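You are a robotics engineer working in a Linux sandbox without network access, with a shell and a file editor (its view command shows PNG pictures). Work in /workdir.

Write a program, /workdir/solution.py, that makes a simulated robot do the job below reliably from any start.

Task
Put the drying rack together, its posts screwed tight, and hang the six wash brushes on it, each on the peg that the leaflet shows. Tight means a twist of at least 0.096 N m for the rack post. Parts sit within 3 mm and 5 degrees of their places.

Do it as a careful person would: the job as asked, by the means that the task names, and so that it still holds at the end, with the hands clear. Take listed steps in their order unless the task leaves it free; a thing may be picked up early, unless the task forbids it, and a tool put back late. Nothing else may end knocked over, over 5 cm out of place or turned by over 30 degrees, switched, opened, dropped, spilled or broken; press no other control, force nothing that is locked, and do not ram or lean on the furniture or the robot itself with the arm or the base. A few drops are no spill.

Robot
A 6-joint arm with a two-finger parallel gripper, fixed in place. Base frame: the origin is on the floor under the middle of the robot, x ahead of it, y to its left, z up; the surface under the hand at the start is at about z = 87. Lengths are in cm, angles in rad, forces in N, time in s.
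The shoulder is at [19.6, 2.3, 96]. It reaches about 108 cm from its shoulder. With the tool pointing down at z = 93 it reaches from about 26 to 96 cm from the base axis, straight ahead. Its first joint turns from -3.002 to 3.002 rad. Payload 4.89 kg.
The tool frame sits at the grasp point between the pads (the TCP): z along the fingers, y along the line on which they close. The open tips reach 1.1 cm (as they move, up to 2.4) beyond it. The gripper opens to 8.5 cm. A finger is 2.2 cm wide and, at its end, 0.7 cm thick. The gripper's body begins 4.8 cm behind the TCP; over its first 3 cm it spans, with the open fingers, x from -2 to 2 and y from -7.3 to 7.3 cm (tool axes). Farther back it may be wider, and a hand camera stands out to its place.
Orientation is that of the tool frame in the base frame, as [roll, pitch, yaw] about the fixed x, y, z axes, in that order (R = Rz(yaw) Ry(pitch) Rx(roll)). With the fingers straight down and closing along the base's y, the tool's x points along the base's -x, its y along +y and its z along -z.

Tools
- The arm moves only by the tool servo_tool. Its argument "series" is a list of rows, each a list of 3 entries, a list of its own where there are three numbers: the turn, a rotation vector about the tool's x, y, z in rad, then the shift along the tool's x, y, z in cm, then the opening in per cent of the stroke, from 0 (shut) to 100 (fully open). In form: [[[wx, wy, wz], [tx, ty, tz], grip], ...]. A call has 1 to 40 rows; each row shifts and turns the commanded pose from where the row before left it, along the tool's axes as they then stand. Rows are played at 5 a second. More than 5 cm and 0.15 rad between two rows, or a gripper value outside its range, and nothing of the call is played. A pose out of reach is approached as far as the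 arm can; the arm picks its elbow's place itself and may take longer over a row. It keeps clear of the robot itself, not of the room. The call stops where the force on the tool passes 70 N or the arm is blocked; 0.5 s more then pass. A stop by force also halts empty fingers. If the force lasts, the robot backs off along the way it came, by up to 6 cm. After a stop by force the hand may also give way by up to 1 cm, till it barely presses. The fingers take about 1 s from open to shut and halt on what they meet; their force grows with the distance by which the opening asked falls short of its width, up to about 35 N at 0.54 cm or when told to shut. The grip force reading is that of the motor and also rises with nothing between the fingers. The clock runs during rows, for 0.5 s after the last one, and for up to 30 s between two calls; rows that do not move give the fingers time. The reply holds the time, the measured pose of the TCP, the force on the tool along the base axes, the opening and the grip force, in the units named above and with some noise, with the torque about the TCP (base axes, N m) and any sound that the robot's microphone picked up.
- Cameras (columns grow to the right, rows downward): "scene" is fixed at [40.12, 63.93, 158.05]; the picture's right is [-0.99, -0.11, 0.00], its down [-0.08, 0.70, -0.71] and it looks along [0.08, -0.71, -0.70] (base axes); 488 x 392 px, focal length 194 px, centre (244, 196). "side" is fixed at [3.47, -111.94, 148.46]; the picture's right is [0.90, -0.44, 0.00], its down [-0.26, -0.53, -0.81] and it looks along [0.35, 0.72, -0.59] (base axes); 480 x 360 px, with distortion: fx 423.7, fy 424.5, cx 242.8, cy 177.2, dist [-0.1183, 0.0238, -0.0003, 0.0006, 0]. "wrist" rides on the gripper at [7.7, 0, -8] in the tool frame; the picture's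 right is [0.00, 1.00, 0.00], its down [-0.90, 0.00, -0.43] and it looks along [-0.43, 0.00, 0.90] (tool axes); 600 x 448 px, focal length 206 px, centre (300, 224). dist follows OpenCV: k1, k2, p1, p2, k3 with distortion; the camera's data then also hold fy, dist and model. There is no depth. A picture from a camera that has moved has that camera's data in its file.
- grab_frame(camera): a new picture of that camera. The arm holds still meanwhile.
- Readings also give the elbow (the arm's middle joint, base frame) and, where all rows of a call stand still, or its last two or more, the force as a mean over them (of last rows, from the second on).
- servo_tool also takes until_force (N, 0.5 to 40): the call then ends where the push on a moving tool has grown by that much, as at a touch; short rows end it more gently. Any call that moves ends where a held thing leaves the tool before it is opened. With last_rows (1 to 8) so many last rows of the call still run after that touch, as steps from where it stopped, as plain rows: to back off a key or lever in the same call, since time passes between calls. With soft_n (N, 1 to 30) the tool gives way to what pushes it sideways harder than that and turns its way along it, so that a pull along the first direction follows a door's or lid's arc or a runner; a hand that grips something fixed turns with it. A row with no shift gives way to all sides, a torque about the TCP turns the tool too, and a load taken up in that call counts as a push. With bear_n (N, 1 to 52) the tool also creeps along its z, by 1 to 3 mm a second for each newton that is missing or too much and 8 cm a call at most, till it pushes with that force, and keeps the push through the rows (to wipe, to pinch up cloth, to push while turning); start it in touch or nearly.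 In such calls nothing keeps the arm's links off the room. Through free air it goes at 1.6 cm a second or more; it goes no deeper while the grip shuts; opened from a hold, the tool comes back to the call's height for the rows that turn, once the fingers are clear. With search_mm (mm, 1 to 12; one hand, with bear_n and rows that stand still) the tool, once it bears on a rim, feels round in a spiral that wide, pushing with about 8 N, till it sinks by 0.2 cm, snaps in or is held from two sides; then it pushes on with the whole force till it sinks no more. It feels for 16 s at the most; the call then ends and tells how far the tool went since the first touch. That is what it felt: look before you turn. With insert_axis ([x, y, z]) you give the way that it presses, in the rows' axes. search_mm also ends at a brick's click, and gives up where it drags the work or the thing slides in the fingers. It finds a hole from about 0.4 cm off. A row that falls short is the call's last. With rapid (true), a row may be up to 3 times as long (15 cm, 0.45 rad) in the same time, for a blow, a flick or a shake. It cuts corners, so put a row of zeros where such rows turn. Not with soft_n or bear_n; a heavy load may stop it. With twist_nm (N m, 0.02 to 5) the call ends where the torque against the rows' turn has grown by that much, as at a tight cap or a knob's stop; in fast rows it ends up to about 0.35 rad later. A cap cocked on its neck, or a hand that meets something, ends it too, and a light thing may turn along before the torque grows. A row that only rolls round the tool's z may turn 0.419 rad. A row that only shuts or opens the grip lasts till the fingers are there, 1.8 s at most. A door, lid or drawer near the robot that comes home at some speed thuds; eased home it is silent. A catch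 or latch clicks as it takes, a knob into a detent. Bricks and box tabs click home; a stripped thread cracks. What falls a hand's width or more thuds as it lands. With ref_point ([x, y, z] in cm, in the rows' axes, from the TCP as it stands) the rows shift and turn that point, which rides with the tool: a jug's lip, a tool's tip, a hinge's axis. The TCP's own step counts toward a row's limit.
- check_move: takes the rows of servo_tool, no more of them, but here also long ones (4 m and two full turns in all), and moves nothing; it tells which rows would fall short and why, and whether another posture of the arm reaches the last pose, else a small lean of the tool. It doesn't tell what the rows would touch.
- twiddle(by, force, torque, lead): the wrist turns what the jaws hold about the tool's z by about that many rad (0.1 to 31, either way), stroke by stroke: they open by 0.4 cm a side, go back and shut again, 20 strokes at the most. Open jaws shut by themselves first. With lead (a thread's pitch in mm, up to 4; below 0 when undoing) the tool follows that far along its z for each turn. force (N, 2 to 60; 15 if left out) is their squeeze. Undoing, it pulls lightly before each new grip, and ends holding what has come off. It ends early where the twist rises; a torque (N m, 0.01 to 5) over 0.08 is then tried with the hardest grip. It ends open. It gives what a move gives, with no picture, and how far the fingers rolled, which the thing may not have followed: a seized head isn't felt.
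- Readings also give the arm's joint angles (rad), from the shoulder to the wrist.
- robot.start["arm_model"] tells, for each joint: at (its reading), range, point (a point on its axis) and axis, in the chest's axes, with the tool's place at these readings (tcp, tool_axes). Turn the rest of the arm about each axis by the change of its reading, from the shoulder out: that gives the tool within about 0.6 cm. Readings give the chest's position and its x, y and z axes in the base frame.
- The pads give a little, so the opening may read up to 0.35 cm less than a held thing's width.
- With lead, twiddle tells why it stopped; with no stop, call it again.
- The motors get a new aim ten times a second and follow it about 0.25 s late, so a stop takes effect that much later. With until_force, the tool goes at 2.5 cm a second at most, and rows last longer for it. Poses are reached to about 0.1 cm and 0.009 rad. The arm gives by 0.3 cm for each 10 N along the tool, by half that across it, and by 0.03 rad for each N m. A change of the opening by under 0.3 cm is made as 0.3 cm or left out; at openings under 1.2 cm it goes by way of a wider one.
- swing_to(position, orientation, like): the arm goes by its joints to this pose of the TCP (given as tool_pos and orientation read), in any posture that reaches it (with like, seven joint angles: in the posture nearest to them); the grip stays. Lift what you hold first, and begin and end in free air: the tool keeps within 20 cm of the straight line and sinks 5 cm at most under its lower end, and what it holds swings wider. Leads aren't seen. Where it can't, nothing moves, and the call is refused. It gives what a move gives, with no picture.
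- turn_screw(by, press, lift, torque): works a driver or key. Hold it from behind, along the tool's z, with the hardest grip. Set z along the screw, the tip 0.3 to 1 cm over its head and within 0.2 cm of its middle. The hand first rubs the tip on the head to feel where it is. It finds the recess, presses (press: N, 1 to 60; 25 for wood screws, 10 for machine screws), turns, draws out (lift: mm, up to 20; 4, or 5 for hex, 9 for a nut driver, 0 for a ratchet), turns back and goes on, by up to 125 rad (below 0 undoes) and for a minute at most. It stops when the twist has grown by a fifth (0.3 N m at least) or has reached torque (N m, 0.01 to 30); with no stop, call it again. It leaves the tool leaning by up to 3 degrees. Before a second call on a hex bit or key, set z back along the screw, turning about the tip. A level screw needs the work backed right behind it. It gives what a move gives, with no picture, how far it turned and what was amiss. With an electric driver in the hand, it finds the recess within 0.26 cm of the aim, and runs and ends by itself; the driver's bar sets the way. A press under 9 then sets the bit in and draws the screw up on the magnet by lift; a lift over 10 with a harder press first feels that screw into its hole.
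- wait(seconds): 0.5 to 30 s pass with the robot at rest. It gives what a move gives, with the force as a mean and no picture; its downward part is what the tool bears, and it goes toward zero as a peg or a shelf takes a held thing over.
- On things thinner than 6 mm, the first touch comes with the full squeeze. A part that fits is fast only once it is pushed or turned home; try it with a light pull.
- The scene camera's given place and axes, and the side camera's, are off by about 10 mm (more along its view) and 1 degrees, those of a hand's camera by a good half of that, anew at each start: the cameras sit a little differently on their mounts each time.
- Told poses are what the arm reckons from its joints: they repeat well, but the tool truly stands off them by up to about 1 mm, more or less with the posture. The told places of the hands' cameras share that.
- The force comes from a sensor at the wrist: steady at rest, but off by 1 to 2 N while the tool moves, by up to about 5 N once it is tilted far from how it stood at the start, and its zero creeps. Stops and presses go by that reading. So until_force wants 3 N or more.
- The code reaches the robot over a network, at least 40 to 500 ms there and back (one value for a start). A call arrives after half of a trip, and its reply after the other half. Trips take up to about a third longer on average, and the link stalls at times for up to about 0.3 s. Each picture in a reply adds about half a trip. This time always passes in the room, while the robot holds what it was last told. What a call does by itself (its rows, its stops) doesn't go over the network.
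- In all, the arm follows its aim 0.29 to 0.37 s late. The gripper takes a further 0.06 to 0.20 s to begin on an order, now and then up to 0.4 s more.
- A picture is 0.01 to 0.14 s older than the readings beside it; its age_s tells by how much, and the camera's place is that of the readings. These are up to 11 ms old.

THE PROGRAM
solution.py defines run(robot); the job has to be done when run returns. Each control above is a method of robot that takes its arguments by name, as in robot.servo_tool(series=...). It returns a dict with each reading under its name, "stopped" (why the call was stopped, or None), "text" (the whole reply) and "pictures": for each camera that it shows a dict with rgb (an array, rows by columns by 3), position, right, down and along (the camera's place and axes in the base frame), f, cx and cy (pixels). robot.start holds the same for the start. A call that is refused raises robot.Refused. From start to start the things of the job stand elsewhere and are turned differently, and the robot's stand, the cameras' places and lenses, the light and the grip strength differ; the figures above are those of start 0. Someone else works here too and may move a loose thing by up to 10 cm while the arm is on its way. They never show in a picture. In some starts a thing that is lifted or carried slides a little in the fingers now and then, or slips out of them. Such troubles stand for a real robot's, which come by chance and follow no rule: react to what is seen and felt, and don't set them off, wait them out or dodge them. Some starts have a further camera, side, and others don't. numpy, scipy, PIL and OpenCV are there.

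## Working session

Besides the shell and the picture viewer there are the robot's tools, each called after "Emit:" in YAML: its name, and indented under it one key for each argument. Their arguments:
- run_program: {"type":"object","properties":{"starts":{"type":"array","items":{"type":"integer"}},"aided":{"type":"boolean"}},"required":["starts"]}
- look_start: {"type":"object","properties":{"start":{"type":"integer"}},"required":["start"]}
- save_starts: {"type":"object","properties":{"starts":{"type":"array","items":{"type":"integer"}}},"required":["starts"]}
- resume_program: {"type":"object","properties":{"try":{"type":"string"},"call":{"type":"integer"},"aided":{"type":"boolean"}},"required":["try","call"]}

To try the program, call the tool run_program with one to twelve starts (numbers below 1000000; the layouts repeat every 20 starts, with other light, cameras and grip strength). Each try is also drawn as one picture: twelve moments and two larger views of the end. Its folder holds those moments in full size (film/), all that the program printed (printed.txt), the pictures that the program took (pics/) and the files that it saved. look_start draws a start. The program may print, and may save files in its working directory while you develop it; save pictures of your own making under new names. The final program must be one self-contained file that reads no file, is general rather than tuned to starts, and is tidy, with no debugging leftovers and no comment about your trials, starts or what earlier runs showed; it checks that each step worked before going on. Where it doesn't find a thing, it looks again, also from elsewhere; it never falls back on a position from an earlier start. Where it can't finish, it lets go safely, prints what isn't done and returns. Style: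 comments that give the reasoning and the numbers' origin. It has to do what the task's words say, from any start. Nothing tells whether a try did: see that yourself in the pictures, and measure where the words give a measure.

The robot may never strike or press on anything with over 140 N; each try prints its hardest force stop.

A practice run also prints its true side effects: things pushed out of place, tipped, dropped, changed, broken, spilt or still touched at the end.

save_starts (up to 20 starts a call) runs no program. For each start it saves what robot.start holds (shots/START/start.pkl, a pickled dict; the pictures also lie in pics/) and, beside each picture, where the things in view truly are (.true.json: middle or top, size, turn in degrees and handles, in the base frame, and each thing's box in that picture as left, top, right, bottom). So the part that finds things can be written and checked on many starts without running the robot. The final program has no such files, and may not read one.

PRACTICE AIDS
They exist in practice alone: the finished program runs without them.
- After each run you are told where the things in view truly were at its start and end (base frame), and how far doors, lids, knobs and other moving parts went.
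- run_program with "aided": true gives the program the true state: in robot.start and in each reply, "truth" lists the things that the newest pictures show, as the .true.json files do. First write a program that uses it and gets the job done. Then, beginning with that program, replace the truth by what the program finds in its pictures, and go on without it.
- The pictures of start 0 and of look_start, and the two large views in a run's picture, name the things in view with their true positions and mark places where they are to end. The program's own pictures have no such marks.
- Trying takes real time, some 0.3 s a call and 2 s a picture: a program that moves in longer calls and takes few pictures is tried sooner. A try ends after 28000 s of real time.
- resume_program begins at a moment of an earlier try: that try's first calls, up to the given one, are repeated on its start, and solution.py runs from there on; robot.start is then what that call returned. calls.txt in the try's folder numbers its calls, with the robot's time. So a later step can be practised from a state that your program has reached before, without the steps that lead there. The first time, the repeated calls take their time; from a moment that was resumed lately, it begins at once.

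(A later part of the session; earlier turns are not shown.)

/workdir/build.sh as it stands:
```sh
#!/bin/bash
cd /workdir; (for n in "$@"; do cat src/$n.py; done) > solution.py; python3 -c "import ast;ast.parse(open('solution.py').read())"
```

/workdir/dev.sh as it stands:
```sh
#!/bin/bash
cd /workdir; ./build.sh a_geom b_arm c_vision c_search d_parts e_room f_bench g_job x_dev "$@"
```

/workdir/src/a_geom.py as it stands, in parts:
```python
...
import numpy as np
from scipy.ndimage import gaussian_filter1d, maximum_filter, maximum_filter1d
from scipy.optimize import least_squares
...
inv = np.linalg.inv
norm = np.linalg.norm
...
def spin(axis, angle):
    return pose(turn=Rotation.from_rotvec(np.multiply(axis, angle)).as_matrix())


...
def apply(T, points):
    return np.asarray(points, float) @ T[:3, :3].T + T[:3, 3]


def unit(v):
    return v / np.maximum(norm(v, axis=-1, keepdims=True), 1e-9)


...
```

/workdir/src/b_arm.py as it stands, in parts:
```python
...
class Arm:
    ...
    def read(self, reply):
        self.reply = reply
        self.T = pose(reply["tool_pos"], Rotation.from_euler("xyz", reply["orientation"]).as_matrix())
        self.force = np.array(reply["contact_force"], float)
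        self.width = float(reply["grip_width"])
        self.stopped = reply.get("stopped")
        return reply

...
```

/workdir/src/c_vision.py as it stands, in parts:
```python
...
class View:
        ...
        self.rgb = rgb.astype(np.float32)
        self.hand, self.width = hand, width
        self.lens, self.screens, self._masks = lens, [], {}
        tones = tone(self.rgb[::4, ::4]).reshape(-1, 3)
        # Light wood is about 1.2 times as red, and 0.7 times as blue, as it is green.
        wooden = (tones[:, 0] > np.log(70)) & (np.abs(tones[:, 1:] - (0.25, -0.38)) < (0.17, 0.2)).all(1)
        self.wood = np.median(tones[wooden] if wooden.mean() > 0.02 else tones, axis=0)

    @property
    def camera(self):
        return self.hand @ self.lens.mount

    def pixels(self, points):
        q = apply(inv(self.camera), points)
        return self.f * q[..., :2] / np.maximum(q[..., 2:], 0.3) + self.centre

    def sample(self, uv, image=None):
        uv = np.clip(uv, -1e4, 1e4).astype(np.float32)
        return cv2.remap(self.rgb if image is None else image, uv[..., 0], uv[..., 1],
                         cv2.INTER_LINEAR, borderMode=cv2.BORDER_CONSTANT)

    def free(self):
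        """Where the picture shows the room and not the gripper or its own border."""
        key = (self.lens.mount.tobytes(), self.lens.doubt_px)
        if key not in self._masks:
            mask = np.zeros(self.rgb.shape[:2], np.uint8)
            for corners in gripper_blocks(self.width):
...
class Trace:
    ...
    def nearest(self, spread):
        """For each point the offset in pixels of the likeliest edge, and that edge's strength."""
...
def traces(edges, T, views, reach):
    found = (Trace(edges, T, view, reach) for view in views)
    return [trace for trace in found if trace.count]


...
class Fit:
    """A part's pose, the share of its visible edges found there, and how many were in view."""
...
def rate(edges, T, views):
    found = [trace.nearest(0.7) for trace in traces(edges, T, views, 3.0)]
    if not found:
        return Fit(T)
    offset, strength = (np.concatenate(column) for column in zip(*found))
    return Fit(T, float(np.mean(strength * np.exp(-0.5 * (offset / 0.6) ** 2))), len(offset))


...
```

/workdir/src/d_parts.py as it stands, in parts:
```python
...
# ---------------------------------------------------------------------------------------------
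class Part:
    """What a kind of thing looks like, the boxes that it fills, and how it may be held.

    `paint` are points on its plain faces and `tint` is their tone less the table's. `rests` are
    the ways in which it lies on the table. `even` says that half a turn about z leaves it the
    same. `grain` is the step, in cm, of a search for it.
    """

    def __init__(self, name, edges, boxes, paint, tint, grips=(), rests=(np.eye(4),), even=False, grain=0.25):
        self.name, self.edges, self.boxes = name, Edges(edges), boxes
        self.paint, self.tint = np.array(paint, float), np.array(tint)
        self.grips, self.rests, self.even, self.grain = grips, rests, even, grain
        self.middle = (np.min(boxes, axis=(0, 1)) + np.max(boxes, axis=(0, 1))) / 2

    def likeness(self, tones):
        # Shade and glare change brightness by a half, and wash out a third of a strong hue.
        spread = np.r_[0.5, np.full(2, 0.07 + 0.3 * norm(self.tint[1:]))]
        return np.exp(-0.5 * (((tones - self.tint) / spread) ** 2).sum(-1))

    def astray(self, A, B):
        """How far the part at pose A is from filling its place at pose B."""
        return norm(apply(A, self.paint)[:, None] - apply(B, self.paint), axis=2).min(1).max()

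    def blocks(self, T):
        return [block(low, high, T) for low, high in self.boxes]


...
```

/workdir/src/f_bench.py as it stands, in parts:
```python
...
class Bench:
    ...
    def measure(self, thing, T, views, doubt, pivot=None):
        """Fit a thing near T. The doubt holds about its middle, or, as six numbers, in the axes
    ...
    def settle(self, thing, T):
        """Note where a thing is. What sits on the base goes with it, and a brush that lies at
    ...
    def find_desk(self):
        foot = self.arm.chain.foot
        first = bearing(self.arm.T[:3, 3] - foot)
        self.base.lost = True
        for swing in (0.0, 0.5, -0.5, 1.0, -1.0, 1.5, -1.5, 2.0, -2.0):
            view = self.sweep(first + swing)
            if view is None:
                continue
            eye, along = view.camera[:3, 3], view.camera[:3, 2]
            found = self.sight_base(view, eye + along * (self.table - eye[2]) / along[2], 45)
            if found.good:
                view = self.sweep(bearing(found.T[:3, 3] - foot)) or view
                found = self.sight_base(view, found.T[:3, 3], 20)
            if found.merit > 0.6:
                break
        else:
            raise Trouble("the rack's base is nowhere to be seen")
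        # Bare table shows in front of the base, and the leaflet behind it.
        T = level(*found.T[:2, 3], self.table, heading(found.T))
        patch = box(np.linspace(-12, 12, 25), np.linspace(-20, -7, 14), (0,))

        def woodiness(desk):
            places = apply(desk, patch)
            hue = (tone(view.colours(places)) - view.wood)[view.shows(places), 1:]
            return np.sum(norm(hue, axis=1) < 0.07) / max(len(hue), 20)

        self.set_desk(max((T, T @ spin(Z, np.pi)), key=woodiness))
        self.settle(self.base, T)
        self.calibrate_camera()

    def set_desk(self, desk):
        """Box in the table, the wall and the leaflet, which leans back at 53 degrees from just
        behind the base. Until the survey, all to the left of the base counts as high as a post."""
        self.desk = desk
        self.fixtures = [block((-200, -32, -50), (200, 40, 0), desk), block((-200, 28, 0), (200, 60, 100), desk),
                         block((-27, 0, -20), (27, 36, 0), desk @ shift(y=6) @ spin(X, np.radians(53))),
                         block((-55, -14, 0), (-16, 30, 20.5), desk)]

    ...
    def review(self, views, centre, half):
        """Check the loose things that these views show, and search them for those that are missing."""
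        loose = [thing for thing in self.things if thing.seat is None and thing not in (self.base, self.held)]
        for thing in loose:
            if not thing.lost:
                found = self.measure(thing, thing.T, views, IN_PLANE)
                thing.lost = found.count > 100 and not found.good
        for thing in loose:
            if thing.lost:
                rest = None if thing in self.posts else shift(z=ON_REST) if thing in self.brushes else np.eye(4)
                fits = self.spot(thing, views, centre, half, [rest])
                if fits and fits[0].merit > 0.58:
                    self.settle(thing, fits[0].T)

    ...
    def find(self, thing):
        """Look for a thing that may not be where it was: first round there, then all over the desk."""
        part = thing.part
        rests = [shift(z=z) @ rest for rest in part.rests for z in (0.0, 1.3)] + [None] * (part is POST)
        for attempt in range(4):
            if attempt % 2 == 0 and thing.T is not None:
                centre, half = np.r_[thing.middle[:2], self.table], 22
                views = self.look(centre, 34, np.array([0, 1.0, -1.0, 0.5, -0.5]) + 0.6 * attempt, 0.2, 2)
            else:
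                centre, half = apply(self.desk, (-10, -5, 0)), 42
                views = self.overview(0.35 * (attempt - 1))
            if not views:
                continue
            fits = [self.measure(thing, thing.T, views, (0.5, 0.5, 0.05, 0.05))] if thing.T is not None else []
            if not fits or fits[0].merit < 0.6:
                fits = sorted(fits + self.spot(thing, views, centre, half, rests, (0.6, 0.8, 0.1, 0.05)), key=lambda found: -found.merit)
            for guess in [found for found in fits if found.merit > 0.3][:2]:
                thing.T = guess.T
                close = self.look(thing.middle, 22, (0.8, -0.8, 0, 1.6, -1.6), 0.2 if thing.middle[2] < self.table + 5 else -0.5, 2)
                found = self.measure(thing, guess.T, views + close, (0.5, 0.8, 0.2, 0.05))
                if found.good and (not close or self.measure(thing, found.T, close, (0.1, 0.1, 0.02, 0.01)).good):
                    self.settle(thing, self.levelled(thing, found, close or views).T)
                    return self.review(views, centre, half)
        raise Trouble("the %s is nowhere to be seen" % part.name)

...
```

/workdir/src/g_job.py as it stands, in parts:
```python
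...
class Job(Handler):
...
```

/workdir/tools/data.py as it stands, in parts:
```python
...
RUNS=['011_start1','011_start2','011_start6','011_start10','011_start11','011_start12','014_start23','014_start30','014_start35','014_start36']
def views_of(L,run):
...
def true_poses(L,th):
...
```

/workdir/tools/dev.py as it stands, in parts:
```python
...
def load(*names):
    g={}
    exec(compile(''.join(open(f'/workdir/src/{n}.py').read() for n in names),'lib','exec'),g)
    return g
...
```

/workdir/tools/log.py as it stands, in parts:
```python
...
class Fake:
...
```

```bash
cd /workdir && python3 - <<'E'
import re
def sub(f,a,b,c=1):
    s=open(f).read(); assert s.count(a)>=1,(f,a); open(f,'w').write(s.replace(a,b) if c==0 else s.replace(a,b,c))
sub('src/a_geom.py','from scipy.ndimage','from scipy.linalg import eigh\nfrom scipy.ndimage')
sub('src/c_vision.py','''    @property
    def merit(self):
        """True fits score 0.6 to 0.9, and fits to grain, shadows or other things under 0.5."""
        return self.support * min(self.likeness / 0.55, 1) * min(self.count / 60, 1)

    @property
    def good(self):
        return self.merit > 0.5
''','''    @property
    def good(self):
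        """A thing is still there if its edges are: they score 0.6 to 0.9, and grain, shadows or
        other things under 0.45."""
        return self.support * min(self.count / 60, 1) > 0.5

    @property
    def merit(self):
        """In a search the colour counts as well."""
        return self.support * min(self.count / 60, 1) * min(self.likeness / 0.55, 1)
''')
sub('src/c_vision.py','''    found = [trace.nearest(0.7) for trace in traces(edges, T, views, 3.0)]
    if not found:
        return Fit(T)
    offset, strength = (np.concatenate(column) for column in zip(*found))
    return Fit(T, float(np.mean(strength * np.exp(-0.5 * (offset / 0.6) ** 2))), len(offset))
''','''    """A long part that has moved along itself still matches its long edges. So the share of all
    edges that are found is averaged with that of the edges across the worst direction."""
    found = traces(edges, T, views, 3.0)
    if not found:
        return Fit(T)
    offset, strength = (np.concatenate(column) for column in zip(*(trace.nearest(0.7) for trace in found)))
    hit = strength * np.exp(-0.5 * (offset / 0.6) ** 2)
    across, few = unit(np.vstack([trace.by_part[:, :3] for trace in found])), 4 * np.eye(3)
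    worst = eigh(across.T * hit @ across + few * hit.mean(), across.T @ across + few)[0][0]
    return Fit(T, (hit.mean() + worst) / 2, len(hit))
''')
sub('src/d_parts.py','''        # Shade and glare change brightness by a half, and wash out a third of a strong hue.
        spread = np.r_[0.5, np.full(2, 0.07 + 0.3 * norm(self.tint[1:]))]
        return np.exp(-0.5 * (((tones - self.tint) / spread) ** 2).sum(-1))
''','''        """Shade changes brightness by a half, and glare takes a tone a good part of the way to white."""
        spread = np.r_[0.5, np.full(2, 0.07 + 0.25 * norm(self.tint[1:]))]
        tints = (self.tint, self.tint + 0.3 * (WHITE - self.tint))
        return np.exp(-0.5 * np.minimum(*((((tones - tint) / spread) ** 2).sum(-1) for tint in tints)))
''')
sub('src/d_parts.py','class Part:','WHITE = np.array([0.3, -0.15, 0.16])  # its tone, less that of the table\n\n\nclass Part:')
sub('src/f_bench.py','''                if found.good and (not close''','''                if found.merit > 0.5 and (not close''')
sub('src/f_bench.py','''            if found.good:
                view = self.sweep''','''            if found.merit > 0.45:
                view = self.sweep''')
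E
cat tools/data.py; cat tools/t15.py | head -60; cat tools/t14.py | head -50
```

```text
from dev import *
import json
RUNS=['011_start1','011_start2','011_start6','011_start10','011_start11','011_start12','014_start23','014_start30','014_start35','014_start36']
def views_of(L,run):
    S=pickle.load(open('/workdir/runs/'+run+'/shots.pkl','rb'))
    s=S[0]; told=np.linalg.inv(L['pose'](s['p'],s['R']))@L['told_camera'](s['pic'])
    lens=L['Lens'](told); V=[]; th={}
    for s in S:
        H=L['pose'](s['p'],(L['told_camera'](s['pic'])@np.linalg.inv(told))[:3,:3])
        v=L['View'](s['pic'],H,s['gw'],lens); v.tag=s['tag']; V.append(v)
        for t in s['truth'] or []: th[(t['name'],tuple(t['centre']))]=t
    return V,lens,list(th.values())
SZ={"red": (3.4, 15.1), "yellow": (3.0, 14.7), "green": (2.6, 14.3),"blue": (2.2, 13.9), "white": (1.8, 13.5), "black": (1.4, 13.1)}
def true_poses(L,th):
    level,shift=L['level'],L['shift']; out={}
    for t in th:
        n=t['name']; c=t['centre']; y=np.radians(t.get('yaw',0))
        def add(k,T): out.setdefault(k,[]).append(T)
        if n=='drying rack base': add('base',level(*c[:2],87,y))
        if n=='drip dish': add('dish',level(*c[:2],87,y))
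        if n=='peg rail': add('rail',level(*c[:2],87,y)@shift(0,1.55,0))
        if n=='post holder': add('holder',level(*c[:2],87,y))
        if n=='brush rest': add('rest',level(*c[:2],87,y))
        if n=='rack post': add('post',level(*c[:2],88.2,0))
        if 'wash' in n: k=n.split()[0]; add(k,level(*c[:2],88.55,y+np.pi/2)@shift(SZ[k][1]/2-.94))
    return out
from log import *
job=open_log('015'); ims=[]
for n in (15,22,30,31):
    v=restore(job,n)
    th=[job.base]+([job.held] if job.held else [(job.posts[1],job.base.T@shift(7.6,2.4,1.95))])
    ims.append(show(job,v,th,k=3,gamma=.7))
tile(ims,'../my/s.png')
from data import *
from layouts import *
L=load('a_geom'); globals().update(L)
for s in range(20):
    th,st=layout(s); T=true_poses(L,th); D=T['base'][0]
    if apply(inv(D),T['rail'][0][:3,3])[1]>0: D=D@spin(Z,np.pi)
    jar=[t for t in th if t['name']=='lid']
    P=[apply(inv(D),p[:3,3])[:2] for p in T.get('post',[])]
    j=apply(inv(D),jar[0]['centre']) if jar else np.full(3,np.nan)
    print(s,'jar',j.round(1),jar[0]['size'] if jar else '','posts',*[p.round(1) for p in P],'gap',[round(norm(p-j[:2])-5,1) for p in P],sorted({t['name'] for t in th if not any(k in t['name'] for k in ('brush','post','rail','dish','base'))}))
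```

```bash
cd /workdir/tools && cat t13.py; python3 -c "
import pickle;c=pickle.load(open('cal.pkl','rb'));print(type(c),list(c)[:3]);print(c[list(c)[0]])
from data import *
L=load('a_geom','b_arm','c_vision');V,l,th=views_of(L,RUNS[0]);print([v.tag for v in V])"
```

```text
from data import *
import time
L=load('a_geom','c_vision','c_search','d_parts'); globals().update(L)
CAL=pickle.load(open('cal.pkl','rb'))
def likeness(part,T,views):
    p=apply(T,part.paint); a=[part.likeness(tone(v.colours(p))-v.wood)[v.shows(p)] for v in views]; a=np.concatenate(a)
    return a.mean() if len(a) else 0
A={}
for r in RUNS:
    V,lens,th=views_of(L,r); TT=true_poses(L,th); lens.mount,B=CAL[r]; lens.doubt_px=4; z=B[2,3]
    W=[v for v in V if v.tag=='survey'][:2]
    c=(B[:2,3]+TT['rest'][0][:2,3])/2
    print(r)
    for P,k,dz in [(DISH,'dish',0),(RAIL,'rail',0),(HOLDER,'holder',0),(REST,'rest',0)]+[(b,b.name.split()[0],1.55) for b in BRUSHES]:
        t0=time.time(); cand=search_lying(P,shift(z=z+dz),W,c,38,5); t1=time.time()
        out=[]
        for t in cand:
            f=fit(P.edges,t,W,(.4,.4,0,0,0,.05))
            e=min(apart(f.T,T) for T in TT[k]) if k in TT else 99
            out.append('[%s%.2f s%.2f l%.2f]'%('*' if e<.5 else ' ',e,f.support,likeness(P,f.T,W)))
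            if e<.5:
                for v in W: A.setdefault(k,[]).append(np.median(tone(v.colours(apply(f.T,P.paint))),0)-v.wood)
        print('  %-7s'%k,*out,'%.1f %.1f'%(t1-t0,time.time()-t1))
    t0=time.time(); cand=search_standing(0.99,z+3,z+16,W,c,38,5); out=[]
    for xy in cand:
        f=fit(POST.edges,shift(*xy,z+1.2),W,(.4,.4,0,0,0,0)); e=min(apart(f.T,T) for T in TT['post'])
        out.append('[%s%.2f s%.2f l%.2f]'%('*' if e<.5 else ' ',e,f.support,likeness(POST,f.T,W)))
    print('  post   ',*out,'%.1f'%(time.time()-t0))
for k,a in A.items(): a=np.array(a); print(k,len(a),np.percentile(a,5,axis=0),np.median(a,0),np.percentile(a,95,axis=0))
<class 'dict'> ['011_start1', '011_start2', '011_start6']
(array([[-3.02154347e-03, -8.98709017e-01, -4.38535030e-01,
         8.21444104e+00],
       [ 9.99994448e-01, -3.33156338e-03, -6.25278363e-05,
        -3.03995125e-01],
       [-1.40481292e-03, -4.38532784e-01,  8.98714094e-01,
        -7.64124043e+00],
       [ 0.00000000e+00,  0.00000000e+00,  0.00000000e+00,
         1.00000000e+00]]), array([[ 1.71002936e-02,  9.99853779e-01,  0.00000000e+00,
         4.34688766e+01],
       [-9.99853779e-01,  1.71002936e-02,  0.00000000e+00,
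        -5.47717005e+01],
       [ 0.00000000e+00,  0.00000000e+00,  1.00000000e+00,
         8.69587031e+01],
       [ 0.00000000e+00,  0.00000000e+00,  0.00000000e+00,
         1.00000000e+00]]))
['start', 'raised', 'sweep', 'sweep', 'survey', 'survey', 'survey', 'cal', 'cal', 'cal', 'cal', 'cal', 'cal', 'cal', 'cal', 'cal', 'rail', 'brush']
```

```bash
cd /workdir/tools && cat > t18.py <<'E'
from log import *
from data import RUNS,views_of,true_poses
CAL=pickle.load(open('cal.pkl','rb'))
for r in RUNS[int(sys.argv[1])::2]:
    V,lens,th=views_of(L,r); TT=true_poses(L,th)
    n=int(r.split('start')[1])%20
    job=Job(Fake(pickle.load(open('/workdir/shots/%d/start.pkl'%n,'rb')))); job.lens=lens
    lens.mount,B=CAL[r]; lens.doubt_px=4
    D=B if apply(inv(B),TT['rail'][0][:3,3])[1]<0 else B@spin(Z,np.pi)
    job.set_desk(D); job.settle(job.base,B)
    print(r,'cal',[round(job.measure(job.base,B,[v],(0.1,0.1,0.1,0.01,0.01,0.01),np.eye(4)).merit,2) for v in V if v.tag in('cal','sweep')])
    W=[v for v in V if v.tag=='survey']
    old=job.spot
    def spot(thing,*a,**k):
        fits=old(thing,*a,**k); k=thing.part.name.split()[0]
        e=[min(thing.part.astray(f.T,T) for T in TT[k]) for f in fits]
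        good=[f.merit for f,x in zip(fits,e) if x<.6]; bad=[f.merit for f,x in zip(fits,e) if x>=.6]
        print(' %s %.2f/%.2f'%(k,max(good,default=0),max(bad,default=0)),end='')
        return fits
    job.spot=spot
    job.review(W,apply(D,(-12,-8,0)),36); print(flush=True)
E
export OMP_NUM_THREADS=1 OPENBLAS_NUM_THREADS=1; (python3 t18.py 0 > /tmp/a.txt & python3 t18.py 1 > /tmp/b.txt; wait); cat /tmp/a.txt /tmp/b.txt
```

```text
011_start1 cal [np.float64(0.76), np.float64(0.85), np.float64(0.89), np.float64(0.85), np.float64(0.77), np.float64(0.93), np.float64(0.89), np.float64(0.83), np.float64(0.8), np.float64(0.96), np.float64(0.83)]
 post 0.66/0.24 post 0.63/0.25 holder 0.80/0.49 dish 0.69/0.30 dish 0.65/0.30 rail 0.68/0.44 red 0.78/0.31 yellow 0.78/0.28 green 0.76/0.29 blue 0.77/0.37 white 0.78/0.40 black 0.76/0.00
011_start6 cal [np.float64(0.68), np.float64(0.76), np.float64(0.8), np.float64(0.72), np.float64(0.87), np.float64(0.92), np.float64(0.88), np.float64(0.82), np.float64(0.95), np.float64(0.8)]
 post 0.69/0.32 post 0.68/0.27 holder 0.87/0.48 dish 0.62/0.29 dish 0.61/0.39 rail 0.67/0.45 red 0.79/0.30 yellow 0.82/0.32 green 0.80/0.29 blue 0.77/0.35 white 0.80/0.40 black 0.73/0.36
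011_start11 cal [np.float64(0.63), np.float64(0.66), np.float64(0.85), np.float64(0.72), np.float64(0.83), np.float64(0.91), np.float64(0.87), np.float64(0.72), np.float64(0.86), np.float64(0.89)]
 post 0.66/0.28 post 0.65/0.28 holder 0.82/0.41 dish 0.69/0.30 dish 0.68/0.30 rail 0.68/0.45 red 0.81/0.33 yellow 0.82/0.30 green 0.77/0.30 blue 0.77/0.30 white 0.78/0.43 black 0.70/0.32
014_start23 cal [np.float64(0.69), np.float64(0.69), np.float64(0.8), np.float64(0.73), np.float64(0.87), np.float64(0.91), np.float64(0.87), np.float64(0.74), np.float64(0.79)]
 post 0.66/0.24 post 0.65/0.24 holder 0.79/0.42 dish 0.61/0.41 dish 0.56/0.41 rail 0.63/0.45 red 0.80/0.33 yellow 0.83/0.28 green 0.75/0.33 blue 0.76/0.38 white 0.78/0.42 black 0.68/0.40
014_start35 cal [np.float64(0.68), np.float64(0.79), np.float64(0.91), np.float64(0.76), np.float64(0.73), np.float64(0.9), np.float64(0.8), np.float64(0.96), np.float64(0.81)]
 post 0.68/0.30 post 0.65/0.14 holder 0.84/0.52 dish 0.66/0.21 dish 0.66/0.34 rail 0.63/0.46 red 0.77/0.32 yellow 0.84/0.35 green 0.79/0.31 blue 0.73/0.35 white 0.77/0.41 black 0.67/0.39
011_start2 cal [np.float64(0.52), np.float64(0.63), np.float64(0.83), np.float64(0.69), np.float64(0.86), np.float64(0.88), np.float64(0.77), np.float64(0.71), np.float64(0.73)]
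 post 0.57/0.25 post 0.57/0.25 holder 0.63/0.39 dish 0.63/0.32 dish 0.57/0.32 rail 0.62/0.42 red 0.73/0.28 yellow 0.74/0.29 green 0.70/0.23 blue 0.72/0.33 white 0.66/0.35 black 0.57/0.32
011_start10 cal [np.float64(0.64), np.float64(0.72), np.float64(0.89), np.float64(0.76), np.float64(0.89), np.float64(0.9), np.float64(0.79), np.float64(0.82)]
 post 0.68/0.14 post 0.75/0.17 holder 0.86/0.39 dish 0.67/0.46 dish 0.63/0.46 rail 0.70/0.48 red 0.82/0.30 yellow 0.78/0.32 green 0.79/0.29 blue 0.76/0.36 white 0.82/0.46 black 0.67/0.35
011_start12 cal [np.float64(0.65), np.float64(0.68), np.float64(0.81), np.float64(0.76), np.float64(0.9), np.float64(0.87), np.float64(0.73), np.float64(0.94), np.float64(0.77)]
 post 0.66/0.22 post 0.64/0.23 holder 0.68/0.45 dish 0.66/0.36 dish 0.64/0.36 rail 0.65/0.48 red 0.79/0.28 yellow 0.78/0.26 green 0.79/0.34 blue 0.78/0.33 white 0.80/0.45 black 0.67/0.28
014_start30 cal [np.float64(0.69), np.float64(0.71), np.float64(0.86), np.float64(0.75), np.float64(0.91), np.float64(0.86), np.float64(0.75), np.float64(0.76)]
 post 0.62/0.15 post 0.68/0.27 holder 0.83/0.36 dish 0.63/0.45 dish 0.54/0.45 rail 0.63/0.42 red 0.77/0.29 yellow 0.78/0.29 green 0.76/0.29 blue 0.71/0.34 white 0.77/0.42 black 0.68/0.34
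014_start36 cal [np.float64(0.54), np.float64(0.74), np.float64(0.74), np.float64(0.92), np.float64(0.81)]
 post 0.69/0.28 post 0.68/0.28 holder 0.95/0.48 dish 0.72/0.28 dish 0.66/0.28 rail 0.70/0.48 red 0.76/0.35 yellow 0.86/0.36 green 0.81/0.40 blue 0.78/0.38 white 0.84/0.45 black 0.72/0.39
```

```bash
cd /workdir && sed -i 's/merit > 0.6\b/merit > 0.55/g; s/merit > 0.58/merit > 0.52/; s/fits\[0\].merit < 0.6:/fits[0].merit < 0.58:/' src/f_bench.py && grep -n "merit" src/f_bench.py | cut -c1-170 && ./dev.sh
```

```text
152:        return sorted(fits, key=lambda found: -found.merit)
163:        return max([found for found in fits if found.count > 200], key=lambda found: found.merit, default=Fit(None))
184:            if found.merit > 0.45:
187:            if found.merit > 0.55:
221:            sightings = self.sight_again(views, 0.4) + [(view, found) for view, found in sightings if found.merit > 0.55]
239:        return [(view, found) for view, found in zip(views, fits) if found.merit > 0.55]
263:                if fits and fits[0].merit > 0.52:
291:            if not fits or fits[0].merit < 0.58:
292:                fits = sorted(fits + self.spot(thing, views, centre, half, rests, (0.6, 0.8, 0.1, 0.05)), key=lambda found: -found.merit)
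293:            for guess in [found for found in fits if found.merit > 0.3][:2]:
297:                if found.merit > 0.5 and (not close or self.measure(thing, found.T, close, (0.1, 0.1, 0.02, 0.01)).good):
310:                if flat.merit > self.measure(thing, found.T, views, (0.05, 0.05, 0.01, 0.01)).merit - 0.04:
```

Emit:
run_program:
  starts: [0,5,16]
  aided: true

```text
start 0: the program ran to its end; ended at 602 s after 213 calls; force stops 0; side effects: none; picture: runs/017_start0/film.png
truly, at the start (base frame, cm): drying rack base middle [46.4, -61.9, 88.6], turned -89.0 degrees; drip dish middle [36.7, -56.6, 87.8], turned -89.0 degrees; drip dish middle [36.4, -69.5, 87.8], turned -88.0 degrees; peg rail middle [27.7, -60.9, 87.8], turned -86.0 degrees; red wash brush middle [30.3, -35.8, 88.5], turned -87.0 degrees; yellow wash brush middle [29.9, -23.5, 88.5], turned -87.0 degrees; green wash brush middle [31.1, -44.0, 88.5], turned -87.0 degrees; blue wash brush middle [30.5, -27.6, 88.5], turned -87.0 degrees; white wash brush middle [31.3, -39.8, 88.5], turned -87.0 degrees; black wash brush middle [31.1, -31.6, 88.5], turned -87.0 degrees; rack post middle [47.8, -29.8, 97.6], turned -86.0 degrees; rack post middle [48.2, -36.2, 97.6], turned -86.0 degrees; brush rest middle [31.4, -33.7, 87.6], turned -87.0 degrees; post holder middle [48.0, -33.0, 88.1], turned -86.0 degrees; lid middle [62.0, -29.0, 103.7], turned -180.0 degrees
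truly, at the end (base frame, cm): drying rack base middle [46.4, -61.8, 88.6], turned -89.0 degrees; drip dish middle [44.6, -56.1, 89.1], turned -89.0 degrees; drip dish middle [44.8, -67.6, 89.1], turned -89.0 degrees; peg rail middle [47.3, -61.8, 106.6], turned -89.0 degrees; red wash brush middle [46.2, -52.3, 99.6], turned -89.0 degrees; yellow wash brush middle [46.2, -56.2, 99.8], turned -89.0 degrees; green wash brush middle [46.0, -60.0, 100.0], turned -89.0 degrees; blue wash brush middle [45.9, -63.7, 100.2], turned -83.0 degrees; white wash brush middle [46.4, -67.5, 100.4], turned -89.0 degrees; black wash brush middle [46.3, -71.3, 100.6], turned -89.0 degrees; rack post middle [48.8, -54.2, 98.4], turned 103.0 degrees; rack post middle [49.0, -69.4, 98.4], turned 97.0 degrees; drying rack leaflet middle [64.0, -57.5, 100.3], turned -90.0 degrees; dropper middle [40.0, -83.0, 87.7], turned -160.0 degrees; brush rest middle [31.4, -33.7, 87.6], turned -87.0 degrees; post holder middle [48.0, -33.0, 88.1], turned -86.0 degrees
truly, parts that move: art cupboard drawer slides from 0 (shut) to 445 (open) mm: 0 at the start, 0 to 0 on the way, 0 at the end
 -61.821 106.585]
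    #205 servo t586 2  [42.06, -71.32, 102.71] F [4.0, -2.9, -1.8] w 1.39  
      offset [-0.07  -2.42  -0.009]
    #206 servo t587 2  [41.99, -71.42, 102.71] F [4.0, -3.1, -2.5] w 1.39  
      offset [ 0.028 -2.491 -0.006]
      offset [ 0.028 -2.491 -0.006]
    #207 servo t590 14 {'until_force': 3.0} [44.45, -71.38, 102.73] F [3.5, -2.5, -2.1] w 1.39  
      offset [ 0.026 -0.031 -0.062]
    #208 servo t592 4  [44.46, -71.38, 102.54] F [4.2, -2.5, -1.7] w 1.39  
    #209 servo t594 2  [44.45, -71.38, 102.54] F [4.4, -2.7, -1.6] w 2.67  
    #210 servo t596 6  [40.47, -71.42, 102.38] F [4.9, -2.4, -2.0] w 2.67  
    #211 view 54
      fit base v[54] s0.50 l0.39 n253 step [-0.016  0.009  0.    -0.     0.    -0.004] mid [ 46.503 -61.81   88.556]
      fit black brush v[54] s0.71 l0.29 n191 step [-0.184 -0.027 -0.095  0.011 -0.026 -0.017] mid [ 46.498 -71.232 100.505]
    #212 servo t602 28  [36.86, -61.88, 117.01] F [2.0, -2.7, -0.6] w 2.67  
    #213 view 55
...................................................................................................................................................................................................................................................................................................................................................................................................................................................................................................................................................................................................................................................................................................................................................................................................................................................................................................................................................................................................................................................................................................................................................................................................................................................................................................................................................................................................................................................................................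.........................................................................

cpu 40

start 5: the program ran to its end; ended at 871 s after 325 calls; force stops 0; side effects: none; picture: runs/017_start5/film.png
truly, at the start (base frame, cm): drying rack base middle [43.4, -64.3, 88.6], turned 80.0 degrees; drip dish middle [31.4, -56.3, 87.8], turned -100.0 degrees; drip dish middle [31.0, -71.3, 87.8], turned -89.0 degrees; peg rail middle [22.2, -60.9, 87.8], turned 100.0 degrees; red wash brush middle [27.8, -36.9, 88.5], turned -81.0 degrees; yellow wash brush middle [26.1, -24.7, 88.5], turned -81.0 degrees; green wash brush middle [29.4, -45.0, 88.5], turned -81.0 degrees; blue wash brush middle [27.1, -28.7, 88.5], turned -81.0 degrees; white wash brush middle [29.2, -40.8, 88.5], turned -81.0 degrees; black wash brush middle [28.1, -32.7, 88.5], turned -81.0 degrees; rack post middle [42.8, -28.8, 97.6], turned -96.0 degrees; rack post middle [42.2, -35.2, 97.6], turned -96.0 degrees; brush rest middle [28.6, -34.7, 87.6], turned -81.0 degrees
truly, at the end (base frame, cm): drying rack base middle [42.5, -63.8, 88.6], turned -93.0 degrees; drip dish middle [41.1, -58.0, 89.1], turned 87.0 degrees; drip dish middle [40.5, -69.5, 89.1], turned -92.0 degrees; peg rail middle [43.4, -63.9, 106.6], turned -93.0 degrees; red wash brush middle [42.7, -54.4, 99.6], turned -93.0 degrees; yellow wash brush middle [42.5, -58.2, 99.8], turned -92.0 degrees; green wash brush middle [42.3, -61.9, 100.1], turned -92.0 degrees; blue wash brush middle [42.2, -65.7, 100.2], turned -93.0 degrees; white wash brush middle [42.0, -69.6, 100.5], turned -93.0 degrees; black wash brush middle [42.0, -73.3, 100.6], turned -92.0 degrees; rack post middle [45.3, -56.3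, 98.4], turned 90.0 degrees; rack post middle [44.6, -71.5, 98.4], turned 90.0 degrees; dropper middle [35.0, -83.0, 87.7], turned -160.0 degrees; drying rack leaflet middle [62.3, -61.5, 100.3], turned -90.0 degrees; brush rest middle [28.6, -34.7, 87.6], turned -81.0 degrees; lid middle [57.0, -29.0, 103.7], turned -180.0 degrees
truly, parts that move: art cupboard drawer slides from 0 (shut) to 445 (open) mm: 0 at the start, 0 to 0 on the way, 0 at the end
': 3.0} [40.18, -73.31, 102.83] F [-0.2, 0.2, 0.5] w 1.4  
      offset [0.062 0.045 0.017]
    #320 servo t861 4  [40.17, -73.31, 102.65] F [-0.4, 0.0, 0.3] w 1.4  
    #321 servo t862 2  [40.17, -73.31, 102.65] F [-0.3, 0.0, 0.2] w 2.76  
    #322 servo t864 5  [36.18, -73.1, 102.49] F [0.5, 0.0, 0.4] w 2.76  
    #323 view 86
      fit base v[86] s0.46 l0.45 n253 step [-0.003 -0.016 -0.    -0.     0.    -0.001] mid [ 42.661 -63.774  88.571]
      fit black brush v[86] s0.77 l0.62 n189 step [-0.125 -0.15  -0.124  0.04  -0.033 -0.016] mid [ 42.171 -73.297 100.579]
    #324 servo t871 28  [31.89, -62.59, 117.91] F [0.9, 0.0, 0.2] w 2.76  
    #325 view 87
......................................................................................................................................................................................................................................................................................................................................................................................................................................................................................................................................................................................................................................................................................................................................................................................................................................................................................................................................................................................................................................................................................................................................................................................................................................................................................................................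......................................................................................................................................................................................................................................
#55 left dish: the dish is not seen in its place
#71 left dish: the base is not where it was
#86 left dish: the dish stopped -0.1 cm over its seat
#88 left dish: the base is not where it was
#97 left dish: the arm did not get through: stopped in row 7: the held thing left the tool
#120 left dish: the dish has left the fingers
cpu 56

start 16: the program ran to its end; ended at 771 s after 232 calls; force stops 0; side effects: br yellow is still touched; picture: runs/017_start16/film.png
truly, at the start (base frame, cm): drying rack base middle [58.7, -69.8, 88.6], turned 98.0 degrees; drip dish middle [47.4, -56.9, 87.8], turned -102.0 degrees; drip dish middle [47.6, -73.2, 87.8], turned -80.0 degrees; peg rail middle [37.7, -69.2, 87.8], turned -81.0 degrees; red wash brush middle [41.1, -38.8, 88.5], turned -94.0 degrees; yellow wash brush middle [42.1, -26.5, 88.5], turned -94.0 degrees; green wash brush middle [41.0, -47.0, 88.5], turned -94.0 degrees; blue wash brush middle [42.2, -30.7, 88.5], turned -94.0 degrees; white wash brush middle [41.6, -42.9, 88.5], turned -94.0 degrees; black wash brush middle [42.4, -34.8, 88.5], turned -94.0 degrees; rack post middle [56.2, -41.7, 97.6], turned -95.0 degrees; rack post middle [55.6, -48.1, 97.6], turned -95.0 degrees; brush rest middle [42.4, -36.8, 87.6], turned -94.0 degrees; post holder middle [55.9, -44.9, 88.1], turned -95.0 degrees
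truly, at the end (base frame, cm): drying rack base middle [47.6, -63.5, 88.6], turned -87.0 degrees; drip dish middle [45.6, -57.8, 89.1], turned -87.0 degrees; drip dish middle [46.2, -69.3, 89.1], turned -87.0 degrees; peg rail middle [48.6, -63.4, 106.6], turned -87.0 degrees; red wash brush middle [46.7, -54.0, 99.7], turned -88.0 degrees; yellow wash brush middle [42.1, -26.6, 90.6], turned -94.0 degrees; green wash brush middle [41.0, -47.0, 88.5], turned -94.0 degrees; blue wash brush middle [42.2, -30.7, 88.5], turned -94.0 degrees; white wash brush middle [41.6, -42.9, 88.5], turned -94.0 degrees; black wash brush middle [42.4, -34.8, 88.5], turned -94.0 degrees; rack post middle [49.8, -55.8, 98.4], turned 96.0 degrees; rack post middle [50.5, -70.9, 98.4], turned 89.0 degrees; brush rest middle [42.4, -36.8, 87.6], turned -94.0 degrees; post holder middle [55.9, -44.9, 88.1], turned -95.0 degrees; glass storage jar middle [72.0, -34.0, 95.2], turned -180.0 degrees; lid middle [72.0, -34.0, 103.7], turned -180.0 degrees
truly, parts that move: art cupboard drawer slides from 0 (shut) to 445 (open) mm: 0 at the start, 0 to 0 on the way, 0 at the end
eads to [ 48. -81.  92.]
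yellow brush: no clear way leads to [ 48. -81.  92.]
yellow brush: no clear way leads to [ 48. -81.  92.]
not done: yellow brush
............................................................................................................................................................................................................................................................................................................................................................................................................................................................................................................................................................................................................................................................................................................................................................................................................................................................................................................................................................................................................................................................................................................................................................................................................................................................................................................................................................................................................................................................................................................................................................
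#5 find the desk: the arm did not get through: it fell 4.7 cm short
#52 left dish: the fingers met something 1.0 cm before the dish
#75 left dish: the arm did not get through: it fell 1.9 cm short
#99 left dish: the dish is not seen in its place
#152 right post: the arm did not get through: it fell 3.2 cm short
#196 rail: the arm did not get through: it fell 0.6 cm short
#232 yellow brush: no clear way leads to [ 48. -81.  92.]
#232 yellow brush: no clear way leads to [ 48. -81.  92.]
#232 yellow brush: no clear way leads to [ 48. -81.  92.]
#232 yellow brush: no clear way leads to [ 48. -81.  92.]
#232 yellow brush: no clear way leads to [ 48. -81.  92.]
#232 yellow brush: no clear way leads to [ 48. -81.  92.]
#232 yellow brush: no clear way leads to [ 48. -81.  92.]
#232 yellow brush: no clear way leads to [ 48. -81.  92.]
cpu 63
```

View /workdir/runs/017_start0/film.png

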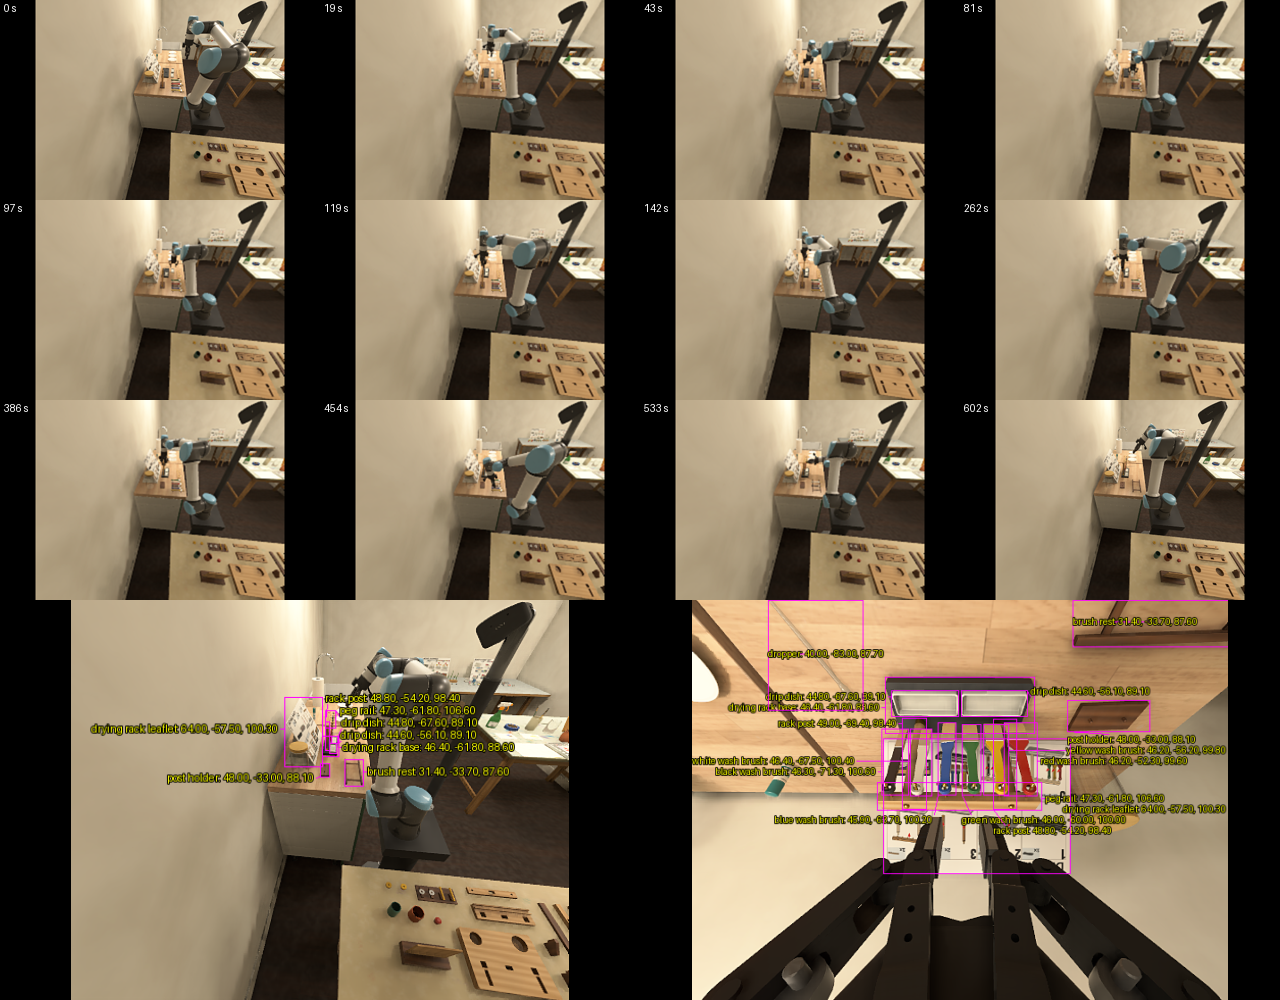

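```bash
cd /workdir; ls -la runs/017_start0/film runs/017_start0/pics | head -40; sed -n '/== red brush/,/== green/p' runs/017_start0/printed.txt | cut -c1-200
```

```text
runs/017_start0/film:
total 2252
drwxr-xr-x 2 agent agent   4096 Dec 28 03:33 .
drwxr-xr-x 4 agent agent   4096 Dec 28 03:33 ..
-rw-r--r-- 1 agent agent 226501 Jan  1  1970 00_0s.png
-rw-r--r-- 1 agent agent 183444 Jan  1  1970 01_19s.png
-rw-r--r-- 1 agent agent 182560 Jan  1  1970 02_43s.png
-rw-r--r-- 1 agent agent 181844 Jan  1  1970 03_81s.png
-rw-r--r-- 1 agent agent 181893 Jan  1  1970 04_97s.png
-rw-r--r-- 1 agent agent 183662 Jan  1  1970 05_119s.png
-rw-r--r-- 1 agent agent 183491 Jan  1  1970 06_142s.png
-rw-r--r-- 1 agent agent 183237 Jan  1  1970 07_262s.png
-rw-r--r-- 1 agent agent 182792 Jan  1  1970 08_386s.png
-rw-r--r-- 1 agent agent 182123 Jan  1  1970 09_454s.png
-rw-r--r-- 1 agent agent 180719 Jan  1  1970 10_533s.png
-rw-r--r-- 1 agent agent 225116 Jan  1  1970 11_602s.png

runs/017_start0/pics:
total 23068
drwxr-xr-x 2 agent agent   4096 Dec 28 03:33 .
drwxr-xr-x 4 agent agent   4096 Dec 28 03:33 ..
-rw-r--r-- 1 agent agent    196 Jan  1  1970 000_scene.json
-rw-r--r-- 1 agent agent 293705 Jan  1  1970 000_scene.png
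-rw-r--r-- 1 agent agent    276 Jan  1  1970 000_side.json
-rw-r--r-- 1 agent agent 277120 Jan  1  1970 000_side.png
-rw-r--r-- 1 agent agent    194 Jan  1  1970 000_wrist.json
-rw-r--r-- 1 agent agent 373157 Jan  1  1970 000_wrist.png
-rw-r--r-- 1 agent agent    198 Jan  1  1970 002_wrist.json
-rw-r--r-- 1 agent agent 416025 Jan  1  1970 002_wrist.png
-rw-r--r-- 1 agent agent    198 Jan  1  1970 005_wrist.json
-rw-r--r-- 1 agent agent 414554 Jan  1  1970 005_wrist.png
-rw-r--r-- 1 agent agent    196 Jan  1  1970 007_wrist.json
-rw-r--r-- 1 agent agent 421602 Jan  1  1970 007_wrist.png
-rw-r--r-- 1 agent agent    197 Jan  1  1970 010_wrist.json
-rw-r--r-- 1 agent agent 425989 Jan  1  1970 010_wrist.png
-rw-r--r-- 1 agent agent    199 Jan  1  1970 013_wrist.json
-rw-r--r-- 1 agent agent 434598 Jan  1  1970 013_wrist.png
-rw-r--r-- 1 agent agent    197 Jan  1  1970 016_wrist.json
-rw-r--r-- 1 agent agent 425740 Jan  1  1970 016_wrist.png
-rw-r--r-- 1 agent agent    200 Jan  1  1970 018_wrist.json
== red brush #108 cpu 33
    #109 servo t422 2  [48.65, -61.89, 113.5] F [0.2, -0.1, -0.7] w 2.73  
    #110 servo t427 20  [34.97, -35.55, 95.03] F [-0.1, 1.0, 0.3] w 2.73  
    #111 view 29
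      fit red brush v[29] s0.72 l0.86 n286 step [-0.074 -0.013  0.    -0.    -0.    -0.001] mid [ 30.268 -35.771  88.506]
    #112 servo t429 3  [34.58, -35.57, 94.07] F [0.1, 1.4, 0.6] w 2.73  
    #113 servo t431 10 {'until_force': 6.0} [33.24, -35.62, 90.29] F [-0.1, 1.5, 0.4] w 2.73  
    #114 servo t433 2  [33.24, -35.62, 90.29] F [-0.2, 1.3, 0.5] w 1.36  
    #115 servo t435 4  [33.21, -35.59, 92.33] F [0.0, 1.4, 0.0] w 1.36  
    #116 servo t439 17  [40.58, -52.47, 102.96] F [4.0, -2.3, -2.6] w 1.36  
    #117 view 30
      fit red brush v[30] s0.69 l0.54 n114 step [ 0.061  0.062 -0.024  0.001 -0.01   0.002] mid [ 42.462 -52.415 100.049]
      fit red brush v[30] s0.63 l0.55 n115 step [-0.089  0.06  -0.176 -0.002  0.024 -0.002] mid [ 42.386 -52.388  99.901]
      fit rail v[30] s0.69 l0.63 n541 step [-0.014 -0.051  0.001  0.004 -0.001 -0.006] mid [ 47.233 -61.832 106.601]
    #118 servo t440 2  [41.65, -52.45, 102.87] F [3.7, -2.5, -2.3] w 1.36  
    #119 view 31
      fit red brush v[31] s0.67 l0.55 n114 step [-0.016  0.002 -0.02  -0.     0.    -0.001] mid [ 43.52  -52.408  99.925]
      fit red brush v[31] s0.60 l0.55 n114 step [-0.139 -0.002 -0.146 -0.003  0.015 -0.005] mid [ 43.549 -52.382  99.803]
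      fit rail v[31] s0.66 l0.67 n500 step [ 0.002  0.028 -0.008 -0.001 -0.001  0.   ] mid [ 47.262 -61.834 106.594]
    #120 servo t442 2  [41.65, -52.46, 102.87] F [3.9, -2.5, -1.9] w 1.36  
      offset [ 0.025 -2.513 -0.011]
      offset [ 0.025 -2.513 -0.011]
      offset [ 0.025 -2.513 -0.011]
    #121 servo t445 14 {'until_force': 3.0} [44.22, -52.36, 102.97] F [3.5, -2.8, -2.2] w 1.36  
      offset [-0.063  0.058  0.081]
    #122 servo t447 4  [44.2, -52.37, 102.75] F [3.8, -2.7, -1.7] w 1.36  
    #123 servo t448 2  [44.2, -52.37, 102.75] F [3.8, -2.8, -1.3] w 2.75  
    #124 servo t450 5  [40.18, -52.39, 102.69] F [4.7, -2.9, -1.6] w 2.75  
    #125 view 32
      fit base v[32] s0.60 l0.55 n484 step [-0.034  0.086  0.    -0.    -0.    -0.001] mid [ 46.492 -61.804  88.556]
      fit red brush v[32] s0.79 l0.85 n254 step [ 0.092 -0.021  0.305 -0.009 -0.028 -0.001] mid [ 45.926 -52.348  99.78 ]
== yellow brush #125 cpu 34
    #126 servo t454 17  [34.4, -23.24, 95.05] F [0.8, 1.1, 0.4] w 2.75  
    #127 view 33
      fit yellow brush v[33] s0.69 l0.77 n285 step [-0.077 -0.004  0.     0.    -0.    -0.001] mid [ 29.887 -23.453  88.506]
    #128 servo t456 3  [34.01, -23.23, 94.1] F [-0.1, 0.9, 0.7] w 2.75  
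    #129 servo t458 10 {'until_force': 6.0} [32.65, -23.37, 90.31] F [-0.2, 1.2, 0.3] w 2.75  
    #130 servo t460 2  [32.66, -23.36, 90.31] F [-0.1, 1.2, 0.4] w 1.36  
    #131 servo t462 4  [32.62, -23.36, 92.31] F [0.3, 1.2, -0.5] w 1.36  
    #132 servo t466 18  [40.66, -56.23, 102.93] F [4.4, -2.2, -2.2] w 1.36  
    #133 view 34
      fit yellow brush v[34] s0.57 l0.55 n114 step [ 0.022 -0.011 -0.029 -0.001  0.003 -0.004] mid [ 42.47  -56.15  100.176]
      fit yellow brush v[34] s0.61 l0.56 n114 step [-0.205  0.002 -0.259 -0.002  0.059 -0.002] mid [ 42.342 -56.146  99.96 ]
      fit rail v[34] s0.69 l0.61 n576 step [ 0.048 -0.048 -0.023  0.002 -0.002 -0.004] mid [ 47.293 -61.838 106.58 ]
    #134 servo t467 2  [41.71, -56.21, 102.99] F [4.4, -2.4, -2.1] w 1.36  
    #135 view 35
      fit yellow brush v[35] s0.47 l0.48 n114 step [ 0.026  0.     0.043 -0.    -0.009 -0.001] mid [ 43.59  -56.14  100.158]
      fit yellow brush v[35] s0.60 l0.46 n114 step [ 0.084  0.001  0.108 -0.002 -0.052  0.002] mid [ 43.8   -56.151 100.225]
      fit rail v[35] s0.70 l0.59 n553 step [-0.     0.001  0.017  0.005  0.001  0.001] mid [ 47.291 -61.84  106.589]
    #136 servo t469 2  [41.62, -56.24, 103.0] F [3.6, -2.9, -2.7] w 1.36  
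    #137 view 36
      fit yellow brush v[36] s0.59 l0.52 n114 step [ 0.001  0.004 -0.021 -0.     0.004 -0.001] mid [ 43.572 -56.163 100.138]
      fit yellow brush v[36] s0.62 l0.52 n112 step [ 0.094 -0.004  0.076 -0.003 -0.012 -0.006] mid [ 43.577 -56.139 100.232]
      fit rail v[36] s0.69 l0.60 n555 step [-0.014 -0.021 -0.01  -0.003 -0.002 -0.002] mid [ 47.272 -61.822 106.584]
    #138 servo t470 2  [41.62, -56.25, 102.93] F [4.3, -2.6, -2.5] w 1.36  
      offset [ 0.005 -2.53   0.001]
      offset [ 0.005 -2.53   0.001]
      offset [ 0.005 -2.53   0.001]
    #139 servo t474 14 {'until_force': 3.0} [44.12, -56.17, 102.92] F [3.9, -2.6, -2.2] w 1.36  
      offset [-0.061 -0.03  -0.017]
    #140 servo t475 4  [44.19, -56.16, 102.75] F [3.9, -2.7, -1.6] w 1.36  
    #141 servo t477 2  [44.19, -56.16, 102.75] F [3.8, -2.9, -1.5] w 2.75  
    #142 servo t479 6  [40.22, -56.22, 102.78] F [4.5, -2.6, -1.9] w 2.75  
    #143 view 37
      fit base v[37] s0.57 l0.44 n421 step [-0.013 -0.014 -0.    -0.    -0.    -0.002] mid [ 46.478 -61.791  88.556]
      fit yellow brush v[37] s0.71 l0.93 n261 step [ 0.027  0.01   0.171 -0.017 -0.014  0.013] mid [ 45.998 -56.185  99.914]
== green brush #143 cpu 35
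```

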